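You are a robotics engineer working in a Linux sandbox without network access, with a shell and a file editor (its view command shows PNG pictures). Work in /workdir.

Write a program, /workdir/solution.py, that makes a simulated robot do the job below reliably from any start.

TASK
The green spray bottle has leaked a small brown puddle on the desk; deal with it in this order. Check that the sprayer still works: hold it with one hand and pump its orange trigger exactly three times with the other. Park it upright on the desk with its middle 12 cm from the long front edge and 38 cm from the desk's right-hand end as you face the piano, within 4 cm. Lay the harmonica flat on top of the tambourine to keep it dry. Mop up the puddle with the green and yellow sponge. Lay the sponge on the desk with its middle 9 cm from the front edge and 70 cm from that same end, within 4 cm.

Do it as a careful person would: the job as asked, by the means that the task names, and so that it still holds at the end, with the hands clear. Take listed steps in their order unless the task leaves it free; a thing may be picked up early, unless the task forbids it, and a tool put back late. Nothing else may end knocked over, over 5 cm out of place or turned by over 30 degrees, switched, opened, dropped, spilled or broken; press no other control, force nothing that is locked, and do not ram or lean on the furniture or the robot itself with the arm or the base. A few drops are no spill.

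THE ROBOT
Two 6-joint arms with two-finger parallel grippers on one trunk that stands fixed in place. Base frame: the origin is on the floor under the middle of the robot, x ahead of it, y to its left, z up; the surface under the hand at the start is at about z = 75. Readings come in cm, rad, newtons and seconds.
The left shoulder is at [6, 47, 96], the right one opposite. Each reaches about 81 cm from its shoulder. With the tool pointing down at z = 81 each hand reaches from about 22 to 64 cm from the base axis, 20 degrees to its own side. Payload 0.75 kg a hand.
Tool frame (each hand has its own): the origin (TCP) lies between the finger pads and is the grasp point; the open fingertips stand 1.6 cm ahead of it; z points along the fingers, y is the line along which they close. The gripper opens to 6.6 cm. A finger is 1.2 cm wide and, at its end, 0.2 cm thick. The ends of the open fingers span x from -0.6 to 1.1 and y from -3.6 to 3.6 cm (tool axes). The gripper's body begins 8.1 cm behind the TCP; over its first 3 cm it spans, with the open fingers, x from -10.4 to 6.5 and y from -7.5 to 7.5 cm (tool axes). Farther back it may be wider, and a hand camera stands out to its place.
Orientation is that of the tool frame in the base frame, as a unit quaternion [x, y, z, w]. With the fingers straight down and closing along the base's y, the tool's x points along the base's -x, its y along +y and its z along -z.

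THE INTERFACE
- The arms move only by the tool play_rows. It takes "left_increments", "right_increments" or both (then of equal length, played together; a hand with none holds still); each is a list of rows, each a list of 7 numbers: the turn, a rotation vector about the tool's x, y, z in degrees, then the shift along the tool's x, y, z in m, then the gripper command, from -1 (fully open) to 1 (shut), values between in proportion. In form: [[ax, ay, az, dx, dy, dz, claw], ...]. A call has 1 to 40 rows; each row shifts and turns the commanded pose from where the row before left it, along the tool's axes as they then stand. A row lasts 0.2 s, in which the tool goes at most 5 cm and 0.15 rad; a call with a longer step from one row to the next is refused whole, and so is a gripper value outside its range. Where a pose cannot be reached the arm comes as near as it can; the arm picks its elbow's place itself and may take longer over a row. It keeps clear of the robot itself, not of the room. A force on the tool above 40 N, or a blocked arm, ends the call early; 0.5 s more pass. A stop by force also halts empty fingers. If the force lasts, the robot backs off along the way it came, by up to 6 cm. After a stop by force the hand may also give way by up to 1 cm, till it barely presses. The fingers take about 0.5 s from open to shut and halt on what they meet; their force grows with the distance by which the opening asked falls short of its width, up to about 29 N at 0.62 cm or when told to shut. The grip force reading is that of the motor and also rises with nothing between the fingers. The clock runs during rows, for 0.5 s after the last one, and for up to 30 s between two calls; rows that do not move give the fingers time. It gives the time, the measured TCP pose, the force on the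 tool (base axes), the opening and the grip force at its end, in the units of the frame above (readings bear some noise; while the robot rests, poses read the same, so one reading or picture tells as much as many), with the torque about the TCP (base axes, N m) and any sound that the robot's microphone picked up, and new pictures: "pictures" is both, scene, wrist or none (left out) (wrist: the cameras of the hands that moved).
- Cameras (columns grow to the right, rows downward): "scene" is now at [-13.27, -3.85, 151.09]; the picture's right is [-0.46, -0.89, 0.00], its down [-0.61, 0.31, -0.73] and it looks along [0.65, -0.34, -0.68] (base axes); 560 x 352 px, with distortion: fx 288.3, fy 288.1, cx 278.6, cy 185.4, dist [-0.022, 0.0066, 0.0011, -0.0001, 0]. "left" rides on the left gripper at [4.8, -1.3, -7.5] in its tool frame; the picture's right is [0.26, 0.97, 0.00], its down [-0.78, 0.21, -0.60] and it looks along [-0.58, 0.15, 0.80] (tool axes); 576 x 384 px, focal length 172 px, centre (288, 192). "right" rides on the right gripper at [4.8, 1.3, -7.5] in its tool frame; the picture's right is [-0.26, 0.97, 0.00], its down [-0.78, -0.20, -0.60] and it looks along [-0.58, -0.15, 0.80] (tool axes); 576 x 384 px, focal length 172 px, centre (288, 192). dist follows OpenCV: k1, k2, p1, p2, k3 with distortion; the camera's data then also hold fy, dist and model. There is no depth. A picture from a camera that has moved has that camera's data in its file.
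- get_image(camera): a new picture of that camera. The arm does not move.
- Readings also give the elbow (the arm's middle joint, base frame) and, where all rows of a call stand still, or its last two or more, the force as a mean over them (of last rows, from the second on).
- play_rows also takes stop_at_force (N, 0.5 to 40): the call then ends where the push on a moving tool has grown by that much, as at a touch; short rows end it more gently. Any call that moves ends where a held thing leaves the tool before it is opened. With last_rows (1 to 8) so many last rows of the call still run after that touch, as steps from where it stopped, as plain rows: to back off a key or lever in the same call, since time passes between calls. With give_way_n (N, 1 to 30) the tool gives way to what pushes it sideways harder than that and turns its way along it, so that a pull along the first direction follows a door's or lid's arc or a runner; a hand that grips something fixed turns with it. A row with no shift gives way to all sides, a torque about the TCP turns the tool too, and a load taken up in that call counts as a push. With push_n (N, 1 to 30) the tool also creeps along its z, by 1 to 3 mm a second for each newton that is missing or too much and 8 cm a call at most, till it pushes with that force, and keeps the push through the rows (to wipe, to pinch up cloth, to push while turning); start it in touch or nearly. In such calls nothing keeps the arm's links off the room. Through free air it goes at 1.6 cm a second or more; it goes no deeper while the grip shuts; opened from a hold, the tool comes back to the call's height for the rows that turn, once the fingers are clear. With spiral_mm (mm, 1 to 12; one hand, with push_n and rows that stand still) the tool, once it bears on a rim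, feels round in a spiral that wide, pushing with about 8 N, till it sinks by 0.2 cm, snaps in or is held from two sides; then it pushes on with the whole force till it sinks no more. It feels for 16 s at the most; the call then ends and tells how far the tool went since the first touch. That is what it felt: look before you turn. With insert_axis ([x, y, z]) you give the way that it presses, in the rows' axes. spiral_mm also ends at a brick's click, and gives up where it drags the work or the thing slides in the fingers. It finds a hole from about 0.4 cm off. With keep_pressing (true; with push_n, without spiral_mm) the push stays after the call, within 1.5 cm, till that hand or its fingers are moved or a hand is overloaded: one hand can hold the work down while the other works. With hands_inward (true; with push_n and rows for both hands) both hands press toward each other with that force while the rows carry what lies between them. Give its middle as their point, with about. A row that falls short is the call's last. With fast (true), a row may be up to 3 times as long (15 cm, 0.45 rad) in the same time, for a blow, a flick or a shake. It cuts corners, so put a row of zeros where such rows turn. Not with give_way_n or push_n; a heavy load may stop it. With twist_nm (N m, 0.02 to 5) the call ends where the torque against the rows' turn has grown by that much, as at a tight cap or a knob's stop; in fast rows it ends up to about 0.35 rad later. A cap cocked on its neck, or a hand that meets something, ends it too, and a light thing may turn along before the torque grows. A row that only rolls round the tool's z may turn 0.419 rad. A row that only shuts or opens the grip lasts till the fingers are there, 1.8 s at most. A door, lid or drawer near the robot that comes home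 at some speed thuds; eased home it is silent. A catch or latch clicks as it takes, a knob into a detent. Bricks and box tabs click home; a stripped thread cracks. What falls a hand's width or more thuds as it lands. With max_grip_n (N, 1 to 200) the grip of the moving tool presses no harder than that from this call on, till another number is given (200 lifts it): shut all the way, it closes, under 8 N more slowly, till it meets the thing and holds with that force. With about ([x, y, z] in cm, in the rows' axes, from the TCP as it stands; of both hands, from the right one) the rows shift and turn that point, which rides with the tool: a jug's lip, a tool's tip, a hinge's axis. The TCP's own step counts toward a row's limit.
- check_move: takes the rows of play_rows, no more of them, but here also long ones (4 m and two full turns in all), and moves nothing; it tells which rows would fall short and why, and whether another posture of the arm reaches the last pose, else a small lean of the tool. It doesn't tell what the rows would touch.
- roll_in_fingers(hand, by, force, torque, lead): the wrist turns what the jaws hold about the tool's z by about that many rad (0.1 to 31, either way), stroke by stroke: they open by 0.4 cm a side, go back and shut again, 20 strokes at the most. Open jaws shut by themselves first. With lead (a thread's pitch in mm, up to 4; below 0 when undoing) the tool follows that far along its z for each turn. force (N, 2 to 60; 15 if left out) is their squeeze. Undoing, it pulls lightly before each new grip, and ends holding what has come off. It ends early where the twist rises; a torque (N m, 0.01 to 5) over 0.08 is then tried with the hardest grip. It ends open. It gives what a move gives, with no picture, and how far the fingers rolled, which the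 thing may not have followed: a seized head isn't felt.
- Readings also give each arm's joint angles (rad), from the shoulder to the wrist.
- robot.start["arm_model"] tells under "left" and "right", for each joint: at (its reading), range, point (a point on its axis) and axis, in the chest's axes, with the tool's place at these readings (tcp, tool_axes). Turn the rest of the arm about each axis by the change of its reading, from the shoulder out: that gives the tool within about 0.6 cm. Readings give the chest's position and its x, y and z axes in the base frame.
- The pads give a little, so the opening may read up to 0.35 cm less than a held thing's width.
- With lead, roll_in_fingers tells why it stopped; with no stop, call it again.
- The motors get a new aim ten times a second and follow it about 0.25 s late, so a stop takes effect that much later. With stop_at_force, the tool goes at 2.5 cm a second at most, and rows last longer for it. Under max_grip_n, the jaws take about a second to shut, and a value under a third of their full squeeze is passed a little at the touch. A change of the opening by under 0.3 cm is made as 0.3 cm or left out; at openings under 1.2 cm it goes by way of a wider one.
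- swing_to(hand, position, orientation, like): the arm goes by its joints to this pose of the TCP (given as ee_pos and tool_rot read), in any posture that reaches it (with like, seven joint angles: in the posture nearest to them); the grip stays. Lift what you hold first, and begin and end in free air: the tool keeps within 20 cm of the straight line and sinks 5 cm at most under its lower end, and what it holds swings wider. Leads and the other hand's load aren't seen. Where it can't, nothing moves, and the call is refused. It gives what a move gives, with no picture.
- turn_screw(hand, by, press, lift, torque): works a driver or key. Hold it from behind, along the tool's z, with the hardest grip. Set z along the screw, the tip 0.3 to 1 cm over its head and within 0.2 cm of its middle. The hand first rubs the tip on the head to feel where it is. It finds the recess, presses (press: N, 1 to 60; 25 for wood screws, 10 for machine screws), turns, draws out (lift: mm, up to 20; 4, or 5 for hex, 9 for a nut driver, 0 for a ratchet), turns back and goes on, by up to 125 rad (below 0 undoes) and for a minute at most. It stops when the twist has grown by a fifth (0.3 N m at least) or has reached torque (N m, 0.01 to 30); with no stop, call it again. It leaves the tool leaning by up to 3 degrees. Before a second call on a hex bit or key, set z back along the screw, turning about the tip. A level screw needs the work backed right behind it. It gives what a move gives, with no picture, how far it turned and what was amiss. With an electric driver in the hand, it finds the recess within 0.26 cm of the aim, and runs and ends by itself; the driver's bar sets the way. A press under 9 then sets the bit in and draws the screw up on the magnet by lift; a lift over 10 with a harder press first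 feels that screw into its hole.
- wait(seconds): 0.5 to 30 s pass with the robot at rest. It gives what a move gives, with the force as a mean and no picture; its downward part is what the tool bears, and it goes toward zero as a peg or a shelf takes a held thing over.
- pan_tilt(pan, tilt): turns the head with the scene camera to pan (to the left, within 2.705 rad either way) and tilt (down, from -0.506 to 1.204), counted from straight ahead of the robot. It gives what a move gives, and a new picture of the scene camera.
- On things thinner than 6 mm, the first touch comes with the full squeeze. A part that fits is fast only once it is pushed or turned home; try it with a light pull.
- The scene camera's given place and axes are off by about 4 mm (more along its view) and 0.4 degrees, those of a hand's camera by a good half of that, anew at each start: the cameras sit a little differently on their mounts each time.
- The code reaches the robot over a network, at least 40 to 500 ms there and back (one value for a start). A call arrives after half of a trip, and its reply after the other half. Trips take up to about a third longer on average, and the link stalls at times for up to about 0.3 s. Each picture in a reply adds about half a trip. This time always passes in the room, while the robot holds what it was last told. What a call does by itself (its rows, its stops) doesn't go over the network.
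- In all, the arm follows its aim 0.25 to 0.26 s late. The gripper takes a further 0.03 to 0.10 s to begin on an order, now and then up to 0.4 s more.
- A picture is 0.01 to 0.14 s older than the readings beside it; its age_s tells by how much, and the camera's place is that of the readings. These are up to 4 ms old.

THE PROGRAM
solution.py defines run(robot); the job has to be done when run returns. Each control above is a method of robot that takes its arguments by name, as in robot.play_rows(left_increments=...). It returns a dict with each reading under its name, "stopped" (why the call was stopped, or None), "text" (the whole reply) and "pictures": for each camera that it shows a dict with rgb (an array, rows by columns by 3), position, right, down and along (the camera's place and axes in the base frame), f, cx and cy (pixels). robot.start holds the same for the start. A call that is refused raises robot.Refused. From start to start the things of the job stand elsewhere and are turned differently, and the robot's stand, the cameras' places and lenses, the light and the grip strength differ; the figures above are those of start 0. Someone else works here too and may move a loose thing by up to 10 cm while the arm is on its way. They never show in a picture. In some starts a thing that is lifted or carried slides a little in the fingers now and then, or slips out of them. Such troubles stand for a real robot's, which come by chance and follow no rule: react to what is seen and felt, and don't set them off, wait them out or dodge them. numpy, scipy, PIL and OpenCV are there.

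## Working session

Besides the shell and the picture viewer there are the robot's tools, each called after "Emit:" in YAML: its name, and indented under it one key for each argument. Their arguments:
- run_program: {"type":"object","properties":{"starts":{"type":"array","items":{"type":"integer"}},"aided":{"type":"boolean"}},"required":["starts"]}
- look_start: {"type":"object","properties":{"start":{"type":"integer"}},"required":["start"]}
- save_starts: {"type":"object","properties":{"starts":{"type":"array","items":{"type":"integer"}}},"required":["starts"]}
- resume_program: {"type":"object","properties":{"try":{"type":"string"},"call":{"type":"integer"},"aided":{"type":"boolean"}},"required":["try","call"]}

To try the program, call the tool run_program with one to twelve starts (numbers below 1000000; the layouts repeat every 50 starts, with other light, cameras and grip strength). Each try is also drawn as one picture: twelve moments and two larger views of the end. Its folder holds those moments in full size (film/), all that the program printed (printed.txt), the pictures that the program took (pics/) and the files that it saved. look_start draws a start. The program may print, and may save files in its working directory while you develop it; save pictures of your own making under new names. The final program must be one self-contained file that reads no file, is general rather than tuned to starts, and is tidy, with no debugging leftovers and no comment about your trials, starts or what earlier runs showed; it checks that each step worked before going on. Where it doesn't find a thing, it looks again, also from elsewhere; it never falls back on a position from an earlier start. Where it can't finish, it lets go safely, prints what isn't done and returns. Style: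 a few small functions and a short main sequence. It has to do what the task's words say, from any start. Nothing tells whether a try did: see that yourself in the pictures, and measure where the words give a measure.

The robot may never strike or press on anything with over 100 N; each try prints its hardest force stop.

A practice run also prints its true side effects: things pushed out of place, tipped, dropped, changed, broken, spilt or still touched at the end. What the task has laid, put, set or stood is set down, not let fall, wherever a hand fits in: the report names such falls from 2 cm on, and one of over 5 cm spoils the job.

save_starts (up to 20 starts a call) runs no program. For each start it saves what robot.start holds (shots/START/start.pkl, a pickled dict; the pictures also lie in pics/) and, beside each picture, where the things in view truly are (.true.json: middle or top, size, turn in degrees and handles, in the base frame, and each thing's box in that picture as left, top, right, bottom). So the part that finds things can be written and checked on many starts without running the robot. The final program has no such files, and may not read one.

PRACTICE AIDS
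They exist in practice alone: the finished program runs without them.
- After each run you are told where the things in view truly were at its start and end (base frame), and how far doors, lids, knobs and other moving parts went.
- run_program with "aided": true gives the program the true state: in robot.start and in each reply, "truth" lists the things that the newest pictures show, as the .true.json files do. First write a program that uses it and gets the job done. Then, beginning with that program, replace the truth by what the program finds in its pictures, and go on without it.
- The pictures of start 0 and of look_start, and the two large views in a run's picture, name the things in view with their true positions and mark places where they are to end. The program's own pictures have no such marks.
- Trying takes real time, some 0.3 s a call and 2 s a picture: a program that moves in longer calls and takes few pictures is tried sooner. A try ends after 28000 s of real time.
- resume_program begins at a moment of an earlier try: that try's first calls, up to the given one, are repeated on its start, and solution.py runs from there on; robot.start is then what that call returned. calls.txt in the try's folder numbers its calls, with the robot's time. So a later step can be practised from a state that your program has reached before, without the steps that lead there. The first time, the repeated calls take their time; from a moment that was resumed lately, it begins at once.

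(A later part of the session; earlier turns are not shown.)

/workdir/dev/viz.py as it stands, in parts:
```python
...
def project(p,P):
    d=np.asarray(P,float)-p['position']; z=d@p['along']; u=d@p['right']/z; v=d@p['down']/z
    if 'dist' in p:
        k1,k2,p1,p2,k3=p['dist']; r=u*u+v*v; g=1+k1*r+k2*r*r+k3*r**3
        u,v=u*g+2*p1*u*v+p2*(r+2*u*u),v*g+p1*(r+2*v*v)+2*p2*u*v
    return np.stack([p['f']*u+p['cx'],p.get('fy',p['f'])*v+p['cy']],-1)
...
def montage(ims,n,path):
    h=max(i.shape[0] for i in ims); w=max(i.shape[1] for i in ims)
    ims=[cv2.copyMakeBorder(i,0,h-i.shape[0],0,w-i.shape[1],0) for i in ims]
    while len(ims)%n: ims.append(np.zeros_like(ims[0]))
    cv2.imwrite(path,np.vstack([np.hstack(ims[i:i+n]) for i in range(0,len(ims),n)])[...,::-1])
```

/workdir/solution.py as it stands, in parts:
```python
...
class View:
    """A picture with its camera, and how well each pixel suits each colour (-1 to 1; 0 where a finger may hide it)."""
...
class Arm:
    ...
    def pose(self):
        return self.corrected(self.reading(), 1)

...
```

```bash
cd /workdir; grep '^\[' runs/005_start0/printed.txt | head -27 | cut -c1-190; cat > dev/show.py <<'EOF'
import sys,pickle,glob; sys.path.insert(0,'dev'); sys.path.insert(0,'.')
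import numpy as np, cv2
from viz import montage
import solution as S
def load(run):
    d=glob.glob(f'runs/{int(run):03d}_*')[0]; return pickle.load(open(d+'/log.pkl','rb'))
def shapes(): return {v.name:v for v in vars(S).values() if isinstance(v,S.Shape)}
def draw(im,view,shape,pose,col=(255,0,255),z=1,o=(0,0)):
    for c,p in shape.parts:
        h=cv2.convexHull((((view.project(pose[0]+p@pose[1].T)-o+.5)*z-.5)*16).astype(np.int32)); cv2.polylines(im,[h],True,col,1,cv2.LINE_AA,4)
if __name__=='__main__':
    st,log,fits=load(sys.argv[1])[:3]; ims=[]
    for a in sys.argv[2:]:
        k=int(a.rstrip('z'))-1
        for cam,p in log[k][2]['pictures'].items():
            z,o=(1,np.zeros(2))
            fs=[f for f in fits if f[0]==k]
            if a.endswith('z'): z,o=(2,np.array([150,50.])) if cam!='scene' else (2,np.array([130,80.]))
            im=cv2.warpAffine(p['rgb'],np.column_stack([np.eye(2)*z,(-o+.5)*z-.5]),(560,384),flags=cv2.INTER_CUBIC)
            for f in fs:
                v=S.View(p,f[4]); v.origin,v.axes=f[2],f[3]; draw(im,v,shapes()[f[1]],f[5][0],z=z,o=o)
            cv2.putText(im,a,(3,14),0,0.5,(255,255,0)); ims.append(im)
    montage(ims,min(3,len(ims)),'tmp/a.png')
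EOF
python3 -c "
import pickle
st,log,f=pickle.load(open('runs/005_start0/log.pkl','rb'))
print([(i+1,list(l[2]['pictures'])) for i,l in enumerate(log) if l[2].get('pictures')])"
```

```text
[6 18s] register left [-0.07  1.35  0.42] [ 0.62 -1.51 -3.84] 0.87 lens [0. 0. 0.] 0.70
[7 18s] register right [-0.34  1.27 -0.38] [ 1.79 -0.2   0.8 ] 0.83 lens [0. 0. 0.] 0.70
[7 18s] bottle [ 36.1  -17.11  75.  ] 8.15 0.62
[8 26s] hover right [ 36.24 -17.29 102.12] miss [ 0.15  0.22 -0.22] lag [-0.15 -0.22  0.22] F [-11.1, -12.0, -5.5] w 6.59 0.10
[9 26s] register right [-0.01  0.05  0.34] [ 0.1  -0.66 -0.05] 0.92 lens [-0.08  0.27  0.03] 0.70
[9 26s] bottle [ 36.4  -17.15  74.17] 12.36 0.42
[12 30s] grasp right [ 36.75 -17.26  95.07] miss [-0.05  0.18 -0.01] lag [0.05 0.1  0.65] F [2.5, 3.0, 6.7] w 6.59 0.10
[13 33s] shut right [ 36.78 -17.28  94.86] miss None lag [0.08 0.08 0.44] F [-3.9, -3.1, 1.5] w 2.37 28.90
[17 36s] up right [ 36.74 -16.95  97.52] miss [-0.04 -0.13  0.04] lag [-0.11 -0.19 -2.08] F [6.4, 4.1, -10.4] w 2.37 28.70
[18 42s] spot right [ 32.98 -11.55  98.69] miss [-0.06  0.26 -0.29] lag [ 0.06 -0.26 -0.21] F [-9.7, -13.6, -9.2] w 2.37 29.40
[23 63s] standoff left [ 24.99 -10.36  93.69] miss [-0.13 -0.12 -0.39] lag [0.13 0.12 0.39] F [-0.5, 21.8, 4.8] w 6.59 0.10
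[24 63s] b [ 35.88 -10.38  79.14] [-104.78   -1.75    3.57] 0.32
[30 68s] short 5 True left [29.77 -9.86 94.76] miss [ 0.04 -0.09 -0.12] lag [ 0.3   0.18 -2.02] F [0.6, 3.6, -5.8] w 6.59 0.10
[31 68s] b [ 36.26 -10.14  79.27] [-103.81   -0.69    4.07] 0.29
[34 72s] short 3.0 True left [ 31.93 -10.59  94.91] miss [ 0.    0.06 -0.07] lag [-0.04 -0.06  0.46] F [-1.9, 10.7, 4.4] w 6.59 0.10
[35 72s] b [ 36.47 -10.07  79.45] [-102.58   -0.45    4.2 ] 0.34
[36 73s] short 2.4 True left [ 32.59 -10.75  94.96] miss [0.1  0.01 0.08] lag [-0.14 -0.07  0.38] F [-3.4, 23.2, 4.7] w 6.59 0.20
[37 73s] b [36.74 -9.92 79.53] [-101.31   -0.1     4.89] 0.30
[38 75s] in left [ 34.77 -11.09  95.22] miss [ 0.15 -0.07  0.04] lag [-0.29 -0.    0.34] F [-6.4, 26.0, 5.9] w 6.59 0.10
[41 77s] SOUND heard click
[41 77s] squeezed left [ 34.86 -10.66  94.24] miss None lag [-0.36 -0.36 -0.64] F [4.2, -27.4, -0.6] w 4.21 28.30
[44 79s] open left [ 35.02 -11.05  95.22] miss None lag [-0.04  0.04  0.34] F [-5.8, 25.2, 5.3] w 6.59 0.10
[45 79s] b [37.18 -8.79 79.89] [-101.71    2.99    5.46] 0.32
[46 82s] SOUND heard click
[46 82s] squeezed left [ 34.99 -10.82  94.9 ] miss None lag [-0.23 -0.51 -0.02] F [3.8, -27.0, -0.3] w 4.56 24.30
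[49 84s] open left [ 35.   -11.2   95.17] miss None lag [-0.06 -0.11  0.29] F [-4.0, 24.2, 5.4] w 6.59 0.10
[50 84s] b [37.5  -8.98 80.23] [-102.17    2.68    6.  ] 0.34
[(5, ['scene']), (6, ['left']), (7, ['right']), (9, ['right']), (14, ['right']), (19, ['right']), (24, ['left']), (31, ['left']), (35, ['left']), (37, ['left']), (39, ['left']), (40, ['scene']), (42, ['left']), (43, ['scene']), (45, ['left']), (47, ['left']), (48, ['scene']), (50, ['left']), (52, ['left']), (53, ['scene']), (55, ['left']), (68, ['scene'])]
```

```bash
cd /workdir; python3 dev/show.py 5 6 7 9 19 37z 39z 42z 43z 45z
```

```text
(no output)
```

View /workdir/tmp/a.png

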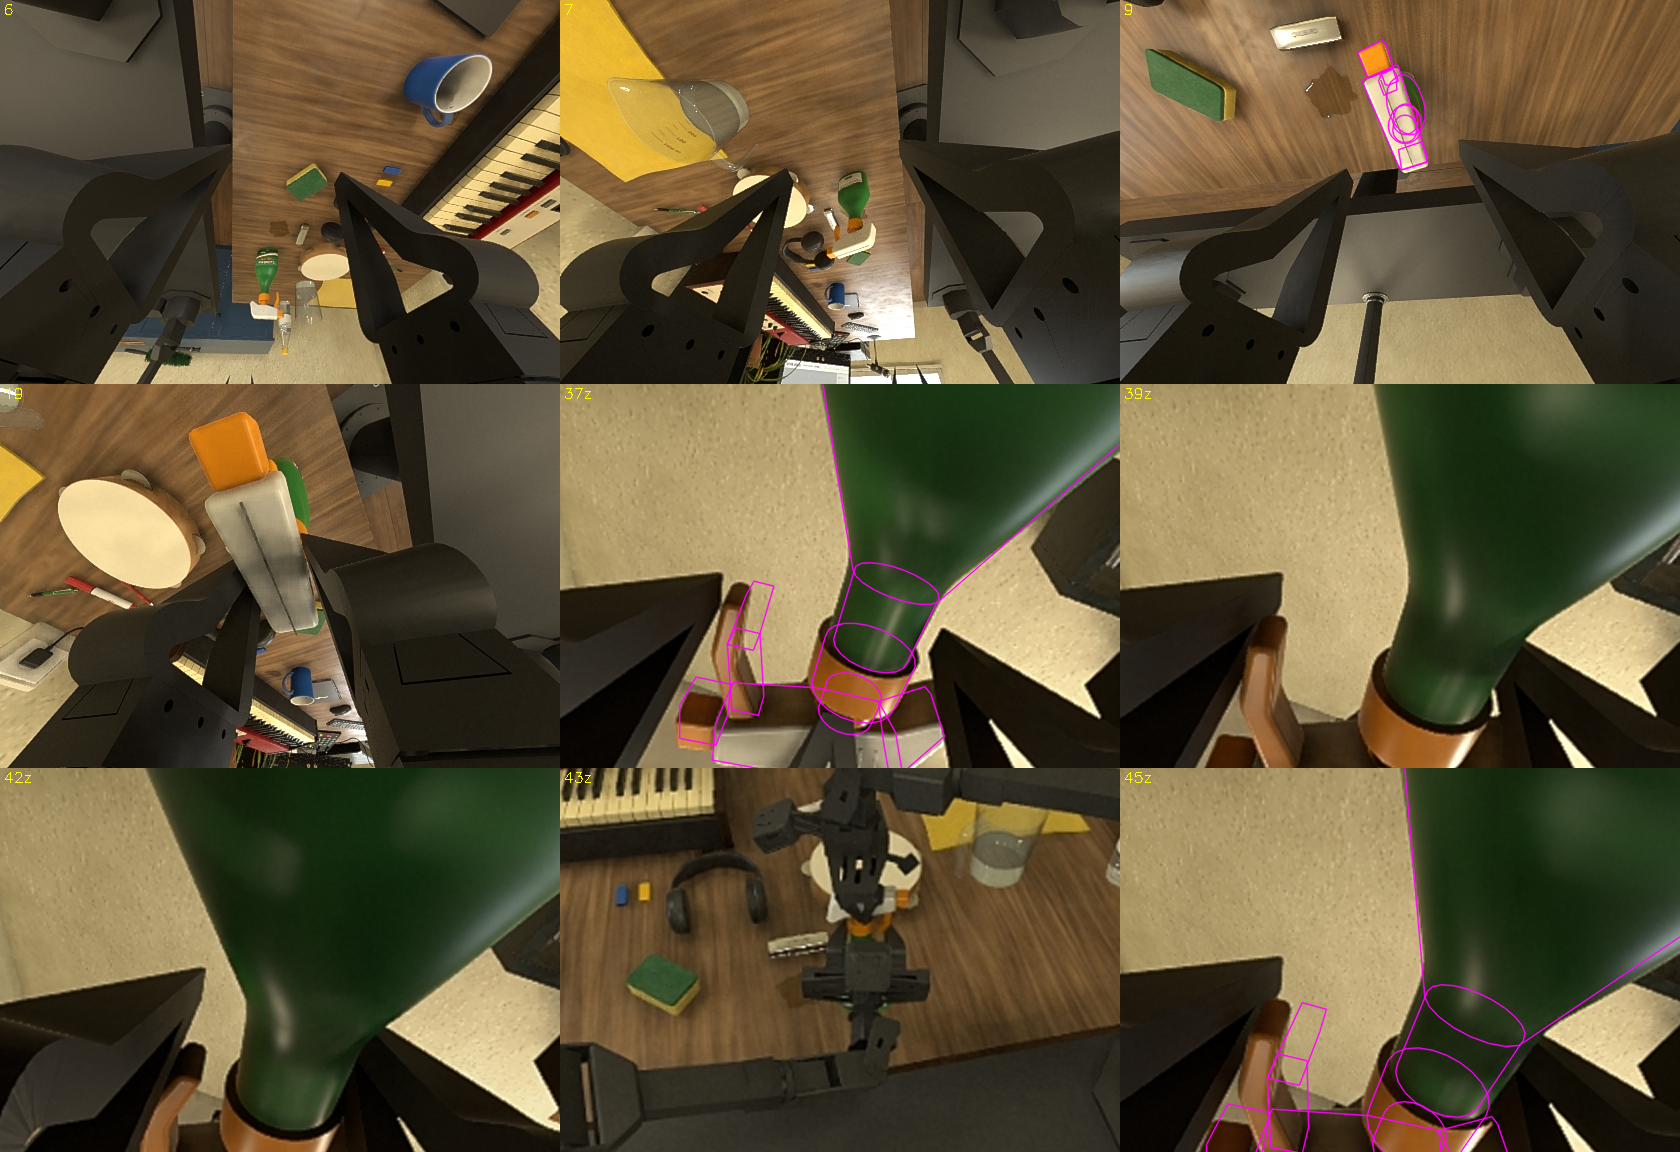

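```bash
cd /workdir; ls; ls dev runs shots; cat dev/p1_head.py
```

```text
dev
pics
runs
shots
solution.py
start0
tmp
dev:
c1.py
debug.py
e1.py
e2.py
e3.py
kin.py
p1_head.py
p2_arm.py
show.py
t1.py
t2.py
t3.py
t4.py
t5.py
t6.py
viz.py
x_base.py

runs:
003_start0
004_start0
005_start0

shots:
0
1
10
11
12
13
14
15
16
17
18
19
2
20
21
22
23
24
25
26
27
28
29
3
4
5
6
7
8
9
"""Test the sprayer, park it, lay the harmonica on the tambourine, mop the puddle, lay the sponge down.

Lengths are in cm and in the base frame. A pose is a pair (position, rotation matrix).
"""
from collections import namedtuple

import cv2
import numpy as np
from scipy import ndimage
from scipy.spatial.transform import Rotation

DESK = 75.0
UP = np.array([0.0, 0.0, 1.0])
WOOD = np.array([120.0, 88.0, 52.0])    # pictures are balanced so that the desk has this colour


class Trouble(Exception):
    """A step that cannot be done."""


# ---------------------------------------------------------------- geometry

def unit(v):
    return np.asarray(v, float) / np.linalg.norm(v)


def turn(degrees):
    return Rotation.from_rotvec(np.array(degrees, float), degrees=True).as_matrix()


def yawed(degrees):
    return turn(UP * degrees)


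def heading(v):
    return np.degrees(np.arctan2(v[1], v[0]))


def slant(rot):
    """The angle in degrees between a thing's z axis and the vertical."""
    return np.degrees(np.arccos(np.clip(rot[2, 2], -1, 1)))


def levelling(rot):
    """The least turn that makes a thing's z axis vertical."""
    return Rotation.align_vectors([UP], [rot[:, 2]])[0].as_matrix()


def chain(a, b):
    return a[0] + a[1] @ b[0], a[1] @ b[1]


def inverse(pose):
    return -pose[1].T @ pose[0], pose[1].T


def shifted(pose, by):
    return pose[0] + by, pose[1]


def on_desk(xy, yaw=0.0, height=0.0):
    return np.array([xy[0], xy[1], DESK + height]), yawed(yaw)


# ---------------------------------------------------------------- the things, as convex parts of one colour

Shape = namedtuple("Shape", "name parts colour height span")


def rings(*levels):
    angles = np.linspace(0, 2 * np.pi, 20, endpoint=False)
    return np.array([(a * np.cos(t), b * np.sin(t), z) for a, b, z in levels for t in angles])


def slab(half_width, *profile):
    return np.array([(x, y, z) for x, z in profile for y in (-half_width, half_width)])


def block(half_length, half_width, low, high, corner=0.0):
    return np.array([(i * (half_length - a), j * (half_width - corner + a), z)
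                     for i in (-1, 1) for j in (-1, 1) for a in (0, corner) for z in (low, high)])


BOTTLE = Shape("spray bottle", [
    ("leaf", rings((3.5, 2.3, 0), (3.9, 2.6, 1), (3.9, 2.6, 8.8), (1.4, 1.4, 14.0))),
    ("leaf", rings((1.35, 1.35, 14.0), (1.33, 1.33, 16.5))),
    ("orange", rings((1.63, 1.63, 16.5), (1.63, 1.63, 18.5))),
    ("orange", rings((1.1, 1.1, 18.5), (1.1, 1.1, 19.7))),
    ("orange", slab(0.55, (3.3, 20.2), (4.3, 20.2), (4.7, 17.3), (3.85, 17.3))),
    ("orange", slab(0.55, (3.85, 17.3), (4.7, 17.3), (4.3, 15.4), (3.65, 15.4))),
    ("orange", slab(0.85, (4.7, 20.2), (6.1, 20.2), (6.1, 22.0), (4.7, 22.0))),
    ("white", slab(1.2, (-1.5, 19.7), (-2.9, 21.3), (-2.4, 22.2), (-1.7, 22.5), (4.7, 22.5), (4.7, 20.4), (1.3, 19.7))),
    ("white", slab(1.2, (-3.5, 18.7), (-3.1, 18.4), (-1.5, 19.7), (-2.6, 21.9))),
], "leaf", 6.0, 5.0)
SPONGE = Shape("sponge", [
    ("yellow", block(4.5, 3.0, 0, 2.4, 0.3)),
    ("moss", block(4.5, 3.0, 2.4, 3.2, 0.3)),
], "moss", 3.0, 5.0)
HARMONICA = Shape("harmonica", [
    ("wood", block(6.6, 3.0, 0, 1.0)),
    ("metal", block(5.1, 1.4, 0, 2.1)),
], "metal", 1.2, 3.0)
TAMBOURINE = Shape("tambourine", [("skin", rings((8.9, 8.9, 4.8)))], "skin", 4.8, 14.0)


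# ---------------------------------------------------------------- seeing

def ramp(x, zero, one):
    return np.clip((x - zero) / (one - zero), 0, 1)


class View:
    """A picture with its camera, and how well each pixel suits each colour (-1 to 1; 0 where a finger may hide it)."""

    def __init__(self, picture, gain=None):
        self.camera = picture
        self.origin = np.array(picture["position"], float)
        self.axes = np.array([picture["right"], picture["down"], picture["along"]], float)
        self.rgb = cv2.GaussianBlur(np.asarray(picture["rgb"], np.float32), (0, 0), 0.6) + 1
        if gain is None:
            desk = self.sample(self.rgb, grid((26, 46), (-40, 30), 0.5)).reshape(-1, 3)
            gain = WOOD / np.median(desk[desk[:, 0] > 1.6 * desk[:, 2]], axis=0)
        self.gain = gain
        self.rgb = (self.rgb * gain).astype(np.float32)
        red, green, blue = np.log(self.rgb).transpose(2, 0, 1)
        warm, cool, light = red - green, blue - green, self.rgb.max(axis=2)
        dark = ramp(light, 70, 50) * ramp(warm, -0.25, -0.1) * ramp(cool, -0.65, -0.45)
        wood = ramp(warm, 0.17, 0.25) * ramp(cool, -0.33, -0.43) * ramp(cool, -1.25, -1.05) * ramp(light, 35, 55)
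        verdant = ramp(warm, 0.05, -0.15) * ramp(light, 15, 30)
        pale = ramp(warm, 0.24, 0.18) * ramp(warm, -0.2, -0.05) * ramp(cool, -0.46, -0.36)
        suits = {
            "leaf": verdant * (0.5 + 0.5 * ramp(cool, -0.6, -0.75)),
            "moss": verdant * ramp(cool, -0.95, -0.75),
            "orange": ramp(warm, 0.25, 0.35) * ramp(cool, -0.85, -1.15),
            "yellow": ramp(warm, 0.36, 0.26) * ramp(warm, -0.05, 0.1) * ramp(cool, -0.65, -0.85),
            "white": pale * ramp(light, 80, 110) * (0.5 + 0.5 * ramp(cool, -0.28, -0.2)),
            "skin": pale * ramp(light, 150, 190),
            "metal": pale * ramp(light, 50, 80),
            "wood": wood,
        }
        self.dark = dark
        self.scores = {colour: ((2 * s - 1) * (1 - dark)).astype(np.float32) for colour, s in suits.items()}

    def project(self, points):
        x, y, z = np.moveaxis((points - self.origin) @ self.axes.T, -1, 0)
        x, y = x / np.maximum(z, 0.5), y / np.maximum(z, 0.5)
        camera = self.camera
        if "dist" in camera:
            k1, k2, p1, p2, k3 = camera["dist"]
            r = np.minimum(x * x + y * y, 4)
            radial = 1 + r * (k1 + r * (k2 + r * k3))
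            x, y = x * radial + 2 * p1 * x * y + p2 * (r + 2 * x * x), y * radial + p1 * (r + 2 * y * y) + 2 * p2 * x * y
        return np.stack([camera["f"] * x + camera["cx"], camera.get("fy", camera["f"]) * y + camera["cy"]], -1) - 0.5

    def sample(self, image, points):
        return cv2.remap(image, self.project(points).astype(np.float32), None, cv2.INTER_LINEAR)


def grid(xs, ys, step, height=0.0):
    x, y = np.meshgrid(np.arange(*xs, step), np.arange(*ys, step), indexing="ij")
    return np.stack([x, y, np.full(x.shape, DESK + height)], -1)


def matcher(view, shape, near, margin):
    """A function that draws the shape at a pose close to near, and gives how well its colours meet the picture's."""
    colours = [colour for colour, _ in shape.parts]
    vertices = np.vstack([points for _, points in shape.parts])
    cuts = np.cumsum([len(points) for _, points in shape.parts])[:-1]
    middles = np.array([points.mean(axis=0) for _, points in shape.parts])
    reach = view.project((near[0] + vertices @ near[1].T)[:, None] + block(margin, margin, -margin, margin)).reshape(-1, 2)
    low = np.clip(reach.min(axis=0), 0, view.rgb.shape[1::-1])
    size = np.clip(reach.max(axis=0), 0, view.rgb.shape[1::-1]) - low + 1
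    zoom = np.clip(260 / size.max(), 0.7, 5)
    crop = np.column_stack([np.eye(2), -low]) * zoom
    layers = {colour: cv2.warpAffine(view.scores[colour], crop, tuple((size * zoom + 1).astype(int).tolist()))
              for colour in set(colours)}
    labels = {colour: k + 1 for k, colour in enumerate(layers)}

    def match(pose):
        outlines = np.split(((view.project(pose[0] + vertices @ pose[1].T) - low) * zoom * 16).astype(np.int32), cuts)
        depth = np.linalg.norm(pose[0] + middles @ pose[1].T - view.origin, axis=1)
        canvas = np.zeros(layers[colours[0]].shape, np.uint8)
        for k in np.argsort(-depth):
            cv2.fillConvexPoly(canvas, cv2.convexHull(outlines[k]), labels[colours[k]], shift=4)
        total = area = 0.0
        for colour, layer in layers.items():
            mask = cv2.compare(canvas, labels[colour], cv2.CMP_EQ)
            count = cv2.countNonZero(mask)
            weight = WEIGHT.get(colour, 1.0)
            total, area = total + weight * count * cv2.mean(layer, mask)[0], area + weight * count
        return total / zoom ** 2, area / zoom ** 2
    return match


WEIGHT = {"orange": 3.0, "wood": 0.5}


def minimise(cost, size, rounds):
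    """An evolution strategy; the unknowns are scaled to be about one."""
    random = np.random.default_rng(0)
    mean, spread = np.zeros(size), np.eye(size)
    for _ in range(rounds):
        tries = random.multivariate_normal(mean, spread, 36)
        best = tries[np.argsort([cost(t) for t in tries])[:9]]
        spread = 0.55 * spread + 0.45 * (best - mean).T @ (best - mean) / len(best)
        mean = best.mean(axis=0)
    return mean


def fit(view, shape, guess, doubt, rounds=30):
    """Refine a pose that is uncertain by doubt (cm along x, y, z, degrees about them); gives it with its quality."""
    doubt = np.array(doubt, float)
    free = np.flatnonzero(doubt)
    match = matcher(view, shape, guess, 1 + 1.5 * doubt[:3].max())
    pivot = guess[1] @ np.vstack([points for _, points in shape.parts]).mean(axis=0)
    area = match(guess)[1] + 1

    def pose_of(x):
        change = np.zeros(6)
        change[free] = x * doubt[free]
        rot = turn(change[3:])
        return guess[0] + change[:3] + pivot - rot @ pivot, rot @ guess[1]
    pose = pose_of(minimise(lambda x: 0.002 * x @ x - match(pose_of(x))[0] / area, len(free), rounds))
    total, area = match(pose)
    return pose, total / (area + 1)


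def search(view, shape, height=0.0):
    """The best pose of an upright thing anywhere on the near part of the desk, with its quality."""
    spots = grid((14, 76), (-60, 56), 0.5, shape.height + height)
    score = ndimage.uniform_filter(view.sample(view.scores[shape.colour], spots), int(2 * shape.span))
    score -= 0.5 * ndimage.uniform_filter(score, int(6 * shape.span))
    peaks = np.argwhere(score == ndimage.maximum_filter(score, 11))
    guesses = []
    for i, j in sorted(peaks, key=lambda peak: -score[tuple(peak)])[:25]:
        match = matcher(view, shape, on_desk(spots[i, j], 0, height), 5)
        poses = [on_desk(spots[i, j], yaw, height) for yaw in range(0, 360, 20)]
        guesses += [(total / (area + 1), pose) for pose in poses for total, area in [match(pose)]]
    guesses.sort(key=lambda guess: -guess[0])
    fits = [fit(view, shape, pose, (1, 1, 0, 0, 0, 15), 6) for _, pose in guesses[:10]]
    return fit(view, shape, max(fits, key=lambda found: found[1])[0], (0.7, 0.7, 0, 0, 0, 8), 14)


def grain(view, blur):
    """The desk's wood grain seen from above, and where it shows."""
    step = GRAIN[2]
    shows = cv2.erode((view.sample(view.scores["wood"], grid(*GRAIN)) > 0.5).astype(np.float32), np.ones((3, 3)))
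    shade = sum(view.sample(np.log(view.rgb[..., 1]), grid(*GRAIN) + [0, dy, 0]) for dy in (-step / 3, 0, step / 3)) / 3
    fine, coarse = (cv2.GaussianBlur(shade * shows, (0, 0), s) / (cv2.GaussianBlur(shows, (0, 0), s) + 1e-3)
                    for s in (blur, 4 * blur))
    return (np.clip(fine - coarse, -0.1, 0.1) * shows).astype(np.float32), shows


GRAIN = (22, 66), (-58, 50), 0.4


def register(view, scene, pivot):
    """The shift, and the turn about pivot, that lay a hand camera's wood grain on the head camera's; and how well."""
    spots = grid(*GRAIN)
    close = np.linalg.norm(spots - view.origin, axis=-1) < 2.2 * (view.origin[2] - DESK)
    error = np.zeros(6)
    for blur, doubt in ((2.5, [0.7, 0.7, 0.5, 3, 3, 3]), (1.0, [0.4, 0.4, 0.3, 1, 1, 1])):
        (wanted, shown), (seen, shows) = grain(scene, blur), grain(view, blur)
        use = close & (shows > 0)
        if use.sum() < 500:
            return error[:3], np.eye(3), 0.0
        rays, seen = spots[use][::2] - view.origin, seen[use][::2]

        def agreement(change):
            rot = turn(change[3:])
            origin, turned = pivot + change[:3] + rot @ (view.origin - pivot), rays @ rot.T
            hits = origin + turned * (DESK - origin[2]) / turned[:, 2:]
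            cells = ((hits - spots[0, 0])[None, :, 1::-1] / GRAIN[2]).astype(np.float32)
            there, weight = (cv2.remap(image, cells, None, cv2.INTER_LINEAR)[0] for image in (wanted, shown))
            return there @ seen / np.sqrt((there @ there) * (weight * seen @ seen) + 1e-6)

        def cost(x):
            change = error + x * doubt
            return 0.003 * np.sum((change / [1, 1, 0.6, 4, 4, 4]) ** 2) - agreement(change)
        error = error + minimise(cost, 6, 22) * doubt
    return error[:3], turn(error[3:]), agreement(error)


def lens_error(view, tool):
    """How far a hand camera lies from its given place (tool axes), by the open fingertips; and how clearly they show."""
    window = np.stack(np.meshgrid(*[np.arange(-28, 28.1, 0.25)] * 2), -1)
    patch = window[64:-64, 64:-64]
    across, aside, clarity = np.zeros((3, 3)), np.zeros(3), 1.0
    for side in (-1, 1):
        corner = np.array([0.85, 3.3 * side, 1.6])
        tip, end, ridge = view.project(tool[0] + (corner + [[0, 0, 0], [-1, 0, 0], [0.25, 0.75 * side, -1]]) @ tool[1].T)
        dark = ramp(cv2.remap(view.rgb.max(axis=2), (tip + window).astype(np.float32), None, cv2.INTER_LINEAR), 90, 55)
        wedge = (patch @ np.linalg.inv([end - tip, ridge - tip]) >= 0).all(axis=-1)
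        template = ((np.linalg.norm(patch, axis=-1) < 12) * (2.0 * wedge - 1)).astype(np.float32)
        _, score, _, cell = cv2.minMaxLoc(cv2.matchTemplate(dark, template, cv2.TM_CCORR))
        pixel = tip + np.array(cell) / 4 - 16 + 0.5
        ray = unit(tool[1].T @ view.axes.T @ [pixel[0] - view.camera["cx"], pixel[1] - view.camera["cy"], view.camera["f"]])
        off_ray = np.eye(3) - np.outer(ray, ray)
        across, aside = across + off_ray, aside + off_ray @ (corner - tool[1].T @ (view.origin - tool[0]))
        clarity = min(clarity, score / (template > 0).sum())
    return np.linalg.solve(across + 0.05 * np.eye(3), aside), clarity
```

```bash
cd /workdir; cat dev/p2_arm.py; cat dev/e3.py; cat dev/debug.py
```

```text
# ---------------------------------------------------------------- the arms

UPPER_ARM, FOREARM, HAND = 30.59, 30.0, 20.0
OPENING = 6.6
LEVEL, DOWN = turn([0, 90, 0]), turn([0, 180, 0])
CLEAR_HEIGHT = DESK + 30


class Arm:
    """One arm. Its poses are corrected to what the head camera sees; only aim is kept as the motors read it.

    Joints are: azimuth, rise of the upper arm, rise of the forearm, and the wrist's roll, pitch and roll.
    """

    def __init__(self, robot, side):
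        self.robot, self.side, self.reply = robot, side, robot.start
        self.shoulder = np.add(robot.start["chest position"], robot.start["arm_model"][side]["point"][1])
        self.offset, self.twist = np.zeros(3), np.zeros(3)
        self.lens, self.clarity = np.zeros(3), 0.7
        self.gain = View(robot.start["pictures"][side]).gain
        self.claw = -1.0
        self.aim = self.reading()

    def reading(self):
        return (np.array(self.reply[self.side + "_ee_pos"], float),
                Rotation.from_quat(self.reply[self.side + "_tool_rot"]).as_matrix())

    def width(self):
        return self.reply[self.side + "_width"]

    def pose(self):
        return self.corrected(self.reading(), 1)

    def corrected(self, pose, way):
        """A read pose as it truly is (way 1), or the reverse (way -1)."""
        return pose[0] + way * self.offset, self.links(self.joints(pose) + way * np.r_[0, 0, 0, self.twist])[2][1]

    def joints(self, pose):
        wrist = pose[0] - HAND * pose[1][:, 2] - self.shoulder
        span = min(np.linalg.norm(wrist), UPPER_ARM + FOREARM - 0.01)
        azimuth, rise = np.arctan2(wrist[1], wrist[0]), np.arctan2(wrist[2], np.hypot(*wrist[:2]))
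        upper = rise + np.arccos((UPPER_ARM ** 2 + span ** 2 - FOREARM ** 2) / (2 * UPPER_ARM * span))
        lower = rise - np.arccos((FOREARM ** 2 + span ** 2 - UPPER_ARM ** 2) / (2 * FOREARM * span))
        forearm = Rotation.from_euler("ZY", [azimuth, -lower]).as_matrix()
        return np.r_[azimuth, upper, lower, Rotation.from_matrix(forearm.T @ pose[1] @ LEVEL.T).as_euler("XYX")]

    def links(self, joints):
        """The elbow, the wrist and the tool's pose."""
        upper, lower = Rotation.from_euler("ZY", [[joints[0], -joints[1]], [joints[0], -joints[2]]]).as_matrix()
        elbow = self.shoulder + UPPER_ARM * upper[:, 0]
        wrist = elbow + FOREARM * lower[:, 0]
        rot = lower @ Rotation.from_euler("XYX", joints[3:]).as_matrix() @ LEVEL
        return elbow, wrist, (wrist + HAND * rot[:, 2], rot)

    def play(self, poses, claws=None, **options):
        """Lead the aim through the poses, a row each. Gives False if something stopped it."""
        rows = []
        for pose, claw in zip(poses, [self.claw] * len(poses) if claws is None else claws):
            step = chain(inverse(self.aim), pose)
            rows.append(np.r_[Rotation.from_matrix(step[1]).as_rotvec(degrees=True), step[0] / 100, claw].tolist())
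            self.aim, self.claw = pose, claw
        for first in range(0, len(rows), 40):
            self.reply = self.robot.play_rows(**{self.side + "_increments": rows[first:first + 40]}, **options)
            if self.reply["stopped"]:
                self.aim = self.reading()
                return False
        return True

    def line(self, aim, pace):
        """Poses on a straight line to aim, easing in and out; the joints choose which way round the tool turns."""
        start, end = self.joints(self.aim), self.joints(aim)
        turning = np.abs(end - start).sum()
        count = int(max(np.linalg.norm(aim[0] - self.aim[0]) / pace, turning / 0.09)) + 1
        shares = 0.5 - 0.5 * np.cos(np.pi * np.arange(1, count) / count)
        return [(self.aim[0] + s * (aim[0] - self.aim[0]), self.links(start + s * (end - start))[2][1])
                for s in shares] + [aim]

    def move(self, goal, pace=2.0, **options):
        return self.play(self.line(self.corrected(goal, -1), pace), **options)

    def nudge(self, by, pace=1.0, **options):
        return self.play(self.line(shifted(self.aim, by), pace), **options)

    def travel(self, goal):
        """Go up clear of the things on the desk, across and down to goal."""
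        start, end = self.joints(self.aim), self.joints(self.corrected(goal, -1))
        stops, poses = [start, self.raised(start), self.raised(end), end], []
        for a, b in zip(stops, stops[1:]):
            count = int(np.ceil(np.abs(b - a) @ [18, 7, 12, 7.5, 7.5, 7.5]))
            poses += [self.links(a + (b - a) * (k + 1) / count)[2] for k in range(count)]
        return self.play(poses)

    def raised(self, joints):
        while self.links(joints)[2][0][2] < CLEAR_HEIGHT and joints[2] < 1.0:
            joints = joints + [0, 0.02, 0.02, 0, 0, 0]
        return joints

    def settle(self, goal, within=0.25):
        """In free air, shift the aim until the soft joints have truly brought the tool to goal."""
        gain = np.ones(3)
        for _ in range(7):
            now = self.pose()
            miss, swivel = goal[0] - now[0], goal[1] @ now[1].T
            if np.all(np.abs(miss) < within) and Rotation.from_matrix(swivel).magnitude() < 0.03:
                return True
            aim = self.aim[0] + gain * miss, swivel @ self.aim[1]
            if np.linalg.norm(aim[0] - miss - self.reading()[0]) > 5 or not self.play(self.line(aim, 1.5)):
                return False
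            stuck = np.abs(self.pose()[0] - now[0]) < 0.3 * np.abs(miss)
            gain = np.where(stuck & (np.abs(miss) < 0.6), np.minimum(2 * gain, 4), 1)
        return False

    def jaws(self, width, rows=4):
        claw = float(np.clip(1 - 2 * width / OPENING, -1, 1))
        self.play([self.aim] * (rows + 2), [*np.linspace(self.claw, claw, rows + 1)[1:], claw, claw])

    def look(self, scene=None):
        """A corrected view of the hand camera. With the head camera's scene, the arm's errors are measured anew."""
        view = View(self.robot.get_image(camera=self.side)["pictures"][self.side], self.gain)
        read = self.reading()
        if self.width() > OPENING - 0.1:
            lens, clarity = lens_error(view, read)
            if clarity > self.clarity and np.linalg.norm(lens) < 0.8:
                self.lens, self.clarity = lens, clarity
        mount = chain(inverse(read), (view.origin + read[1] @ self.lens, view.axes.T))

        def place_camera():
            view.origin, axes = chain(self.pose(), mount)
            view.axes = axes.T
        place_camera()
        if scene:
            now = self.pose()
            shift, rot, agreement = register(view, scene, now[0])
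            note('register', self.side, shift, Rotation.from_matrix(rot).as_rotvec(degrees=True), agreement, 'lens', self.lens, self.clarity)
            if agreement > 0.7:
                joints = self.joints(read)
                forearm = self.links(joints * [1, 1, 1, 0, 0, 0])[2][1] @ LEVEL.T
                wrist = Rotation.from_matrix(forearm.T @ rot @ now[1] @ LEVEL.T).as_euler("XYX")
                self.offset, self.twist = self.offset + shift, (wrist - joints[3:] + np.pi) % (2 * np.pi) - np.pi
                place_camera()
        return view


def show(tag, arm, goal=None):
    p = arm.pose()
    note(tag, arm.side, p[0], 'miss', None if goal is None else goal[0] - p[0], 'lag', arm.reading()[0] - arm.aim[0], 'F', arm.reply[arm.side + '_contact_force'], 'w', arm.width(), arm.reply[arm.side + '_gripper_force'])

def run(robot):
    left, right = Arm(robot, 'left'), Arm(robot, 'right')
    rest = {left: (np.array([33., 36, 108]), yawed(-90) @ DOWN), right: (np.array([33., -40, 108]), yawed(90) @ DOWN)}
    for arm in (right, left):
        arm.nudge(UP * max(0, 107 - arm.aim[0][2]))
        arm.travel(rest[arm])
    scene = View(robot.pan_tilt(pan=-0.2, tilt=0.95)['pictures']['scene'])
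    left.look(scene); right.look(scene)
    bottle, q = search(scene, BOTTLE); note('bottle', bottle[0], heading(bottle[1][:, 0]), q)
    want = -105
    opts = []
    for flip in (0, 180):
        g = (np.array([0.3, 0, 20.9]), yawed(flip) @ DOWN)
        opts.append((max(abs(right.joints(chain(b, g))[5]) for b in (bottle, on_desk([33, -11], want))), flip, g))
    g = min(opts)[2]
    hover = shifted(chain(bottle, g), UP * 6)
    right.travel(hover); right.settle(hover, 0.5); show('hover', right, hover)
    v = right.look(scene)
    bottle, q = fit(v, BOTTLE, bottle, (0.7, 0.7, 0.3, 0, 0, 5)); note('bottle', bottle[0], heading(bottle[1][:, 0]), q)
    grasp = chain(bottle, g)
    right.settle(shifted(grasp, UP * 4.5), 0.3); right.settle(grasp); show('grasp', right, grasp)
    right.jaws(0); show('shut', right)
    right.look()
    up = shifted(grasp, UP * 2.5); right.settle(up, 0.4); show('up', right, up)
    spot = on_desk([33, -11], want, 2.5)
    right.move(shifted(chain(spot, g), UP * 0.5)); right.settle(chain(spot, g), 0.4); show('spot', right, chain(spot, g))
    right.look()
    pinch = (np.array([1.6, 0, 15.8]), yawed(90) @ LEVEL)
    def short(b, d): return chain(chain(b, pinch), (-UP * d, np.eye(3)))
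    b = spot
    left.move(shifted(short(b, 10), UP * 4)); left.move(short(b, 8)); show('standoff', left, short(b, 8))
    for d, doubt in ((5, (1, 1, 1, 4, 4, 4)), (3.0, (.3, .3, .3, 2, 2, 2)), (2.4, (.2, .2, .2, 2, 2, 2))):
        b, q = fit(left.look(), BOTTLE, b, doubt); note('b', b[0], Rotation.from_matrix(b[1]).as_euler('ZYX', degrees=True), q)
        ok = left.settle(short(b, d), 0.12); show(f'short {d} {ok}', left, short(b, d))
    b, q = fit(left.look(), BOTTLE, b, (.2, .2, .2, 2, 2, 2)); note('b', b[0], Rotation.from_matrix(b[1]).as_euler('ZYX', degrees=True), q)
    left.settle(short(b, 0.2), 0.15); show('in', left, short(b, 0.2))
    left.look(); robot.get_image(camera='scene')
    home = left.aim
    for k in range(3):
        ws = [6.0, 5.5, 5.0, 4.5, 4.0, 3.6, 3.6]
        left.play([shifted(home, -b[1][:, 0] * np.clip((5.8 - w) / 2, 0, 0.8)) for w in ws], [1 - 2 * w / OPENING for w in ws]); show('squeezed', left)
        if k == 0: print(left.reply['text'][:900])
        left.look(); robot.get_image(camera='scene')
        ws = [4.2, 4.8, 5.4, 6.0, 6.6, 6.6]
        left.play([shifted(home, -b[1][:, 0] * np.clip((5.8 - w) / 2, 0, 0.8)) for w in ws], [1 - 2 * w / OPENING for w in ws]); show('open', left)
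        b, q = fit(left.look(), BOTTLE, b, (.3, .3, .3, 2, 2, 2)); note('b', b[0], Rotation.from_matrix(b[1]).as_euler('ZYX', degrees=True), q)
    left.nudge(-left.pose()[1][:, 2] * 9); left.move(rest[left])
    park = chain(on_desk([35, -32], want), g)
    right.move(shifted(park, UP * 2.5)); right.settle(shifted(park, UP * 2.5), 0.4); show('over', right)
    right.settle(shifted(park, UP * 1.3), 0.4); show('low', right)
    right.nudge(-UP * 3, stop_at_force=5); show('touch', right, park); print(right.reply['text'][:300])
    right.nudge(UP * 0); show('still', right, park)
    right.jaws(6.6); show('open', right, park)
    right.nudge(UP * 8); show('off', right, park)
    right.travel(rest[right]); robot.get_image(camera='scene')


# ---- development only
import pickle, traceback
np.set_printoptions(precision=2, suppress=True, linewidth=200)
_LOG, _STATE = [], {}
def note(*a):
    print('[%d %.0fs]' % (len(_LOG), _STATE.get('clock', 0)), *[('%.2f' % v) if isinstance(v, (float, np.floating)) else v for v in a])
class _Rec:
    def __init__(s, robot): s._r = robot; s.start = robot.start; s.Refused = robot.Refused
    def __getattr__(s, n):
        def call(**kw):
            rep = getattr(s._r, n)(**kw); _LOG.append((n, kw, dict(rep)))
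            if 'clock' in rep: _STATE['clock'] = rep['clock']
            if rep.get('stopped'): note('STOPPED', str(rep['stopped'])[:200])
            for k in rep:
                if 'sound' in k or 'hear' in k: note('SOUND', k, rep[k])
            return rep
        return call
_FITS = []
_fit = fit
def fit(view, shape, guess, doubt, rounds=30):
    out = _fit(view, shape, guess, doubt, rounds)
    if rounds > 6:
        call = max([i for i, l in enumerate(_LOG) for p in (l[2].get('pictures') or {}).values() if p is view.camera] or [-1])
        _FITS.append((call, shape.name, view.origin.copy(), view.axes.copy(), view.gain, out))
    return out
_run = run
def run(robot):
    try: _run(_Rec(robot))
    except Exception: traceback.print_exc(); print(traceback.format_exc()[-1500:])
    finally: pickle.dump((robot.start, _LOG, _FITS), open('log.pkl', 'wb'))
```

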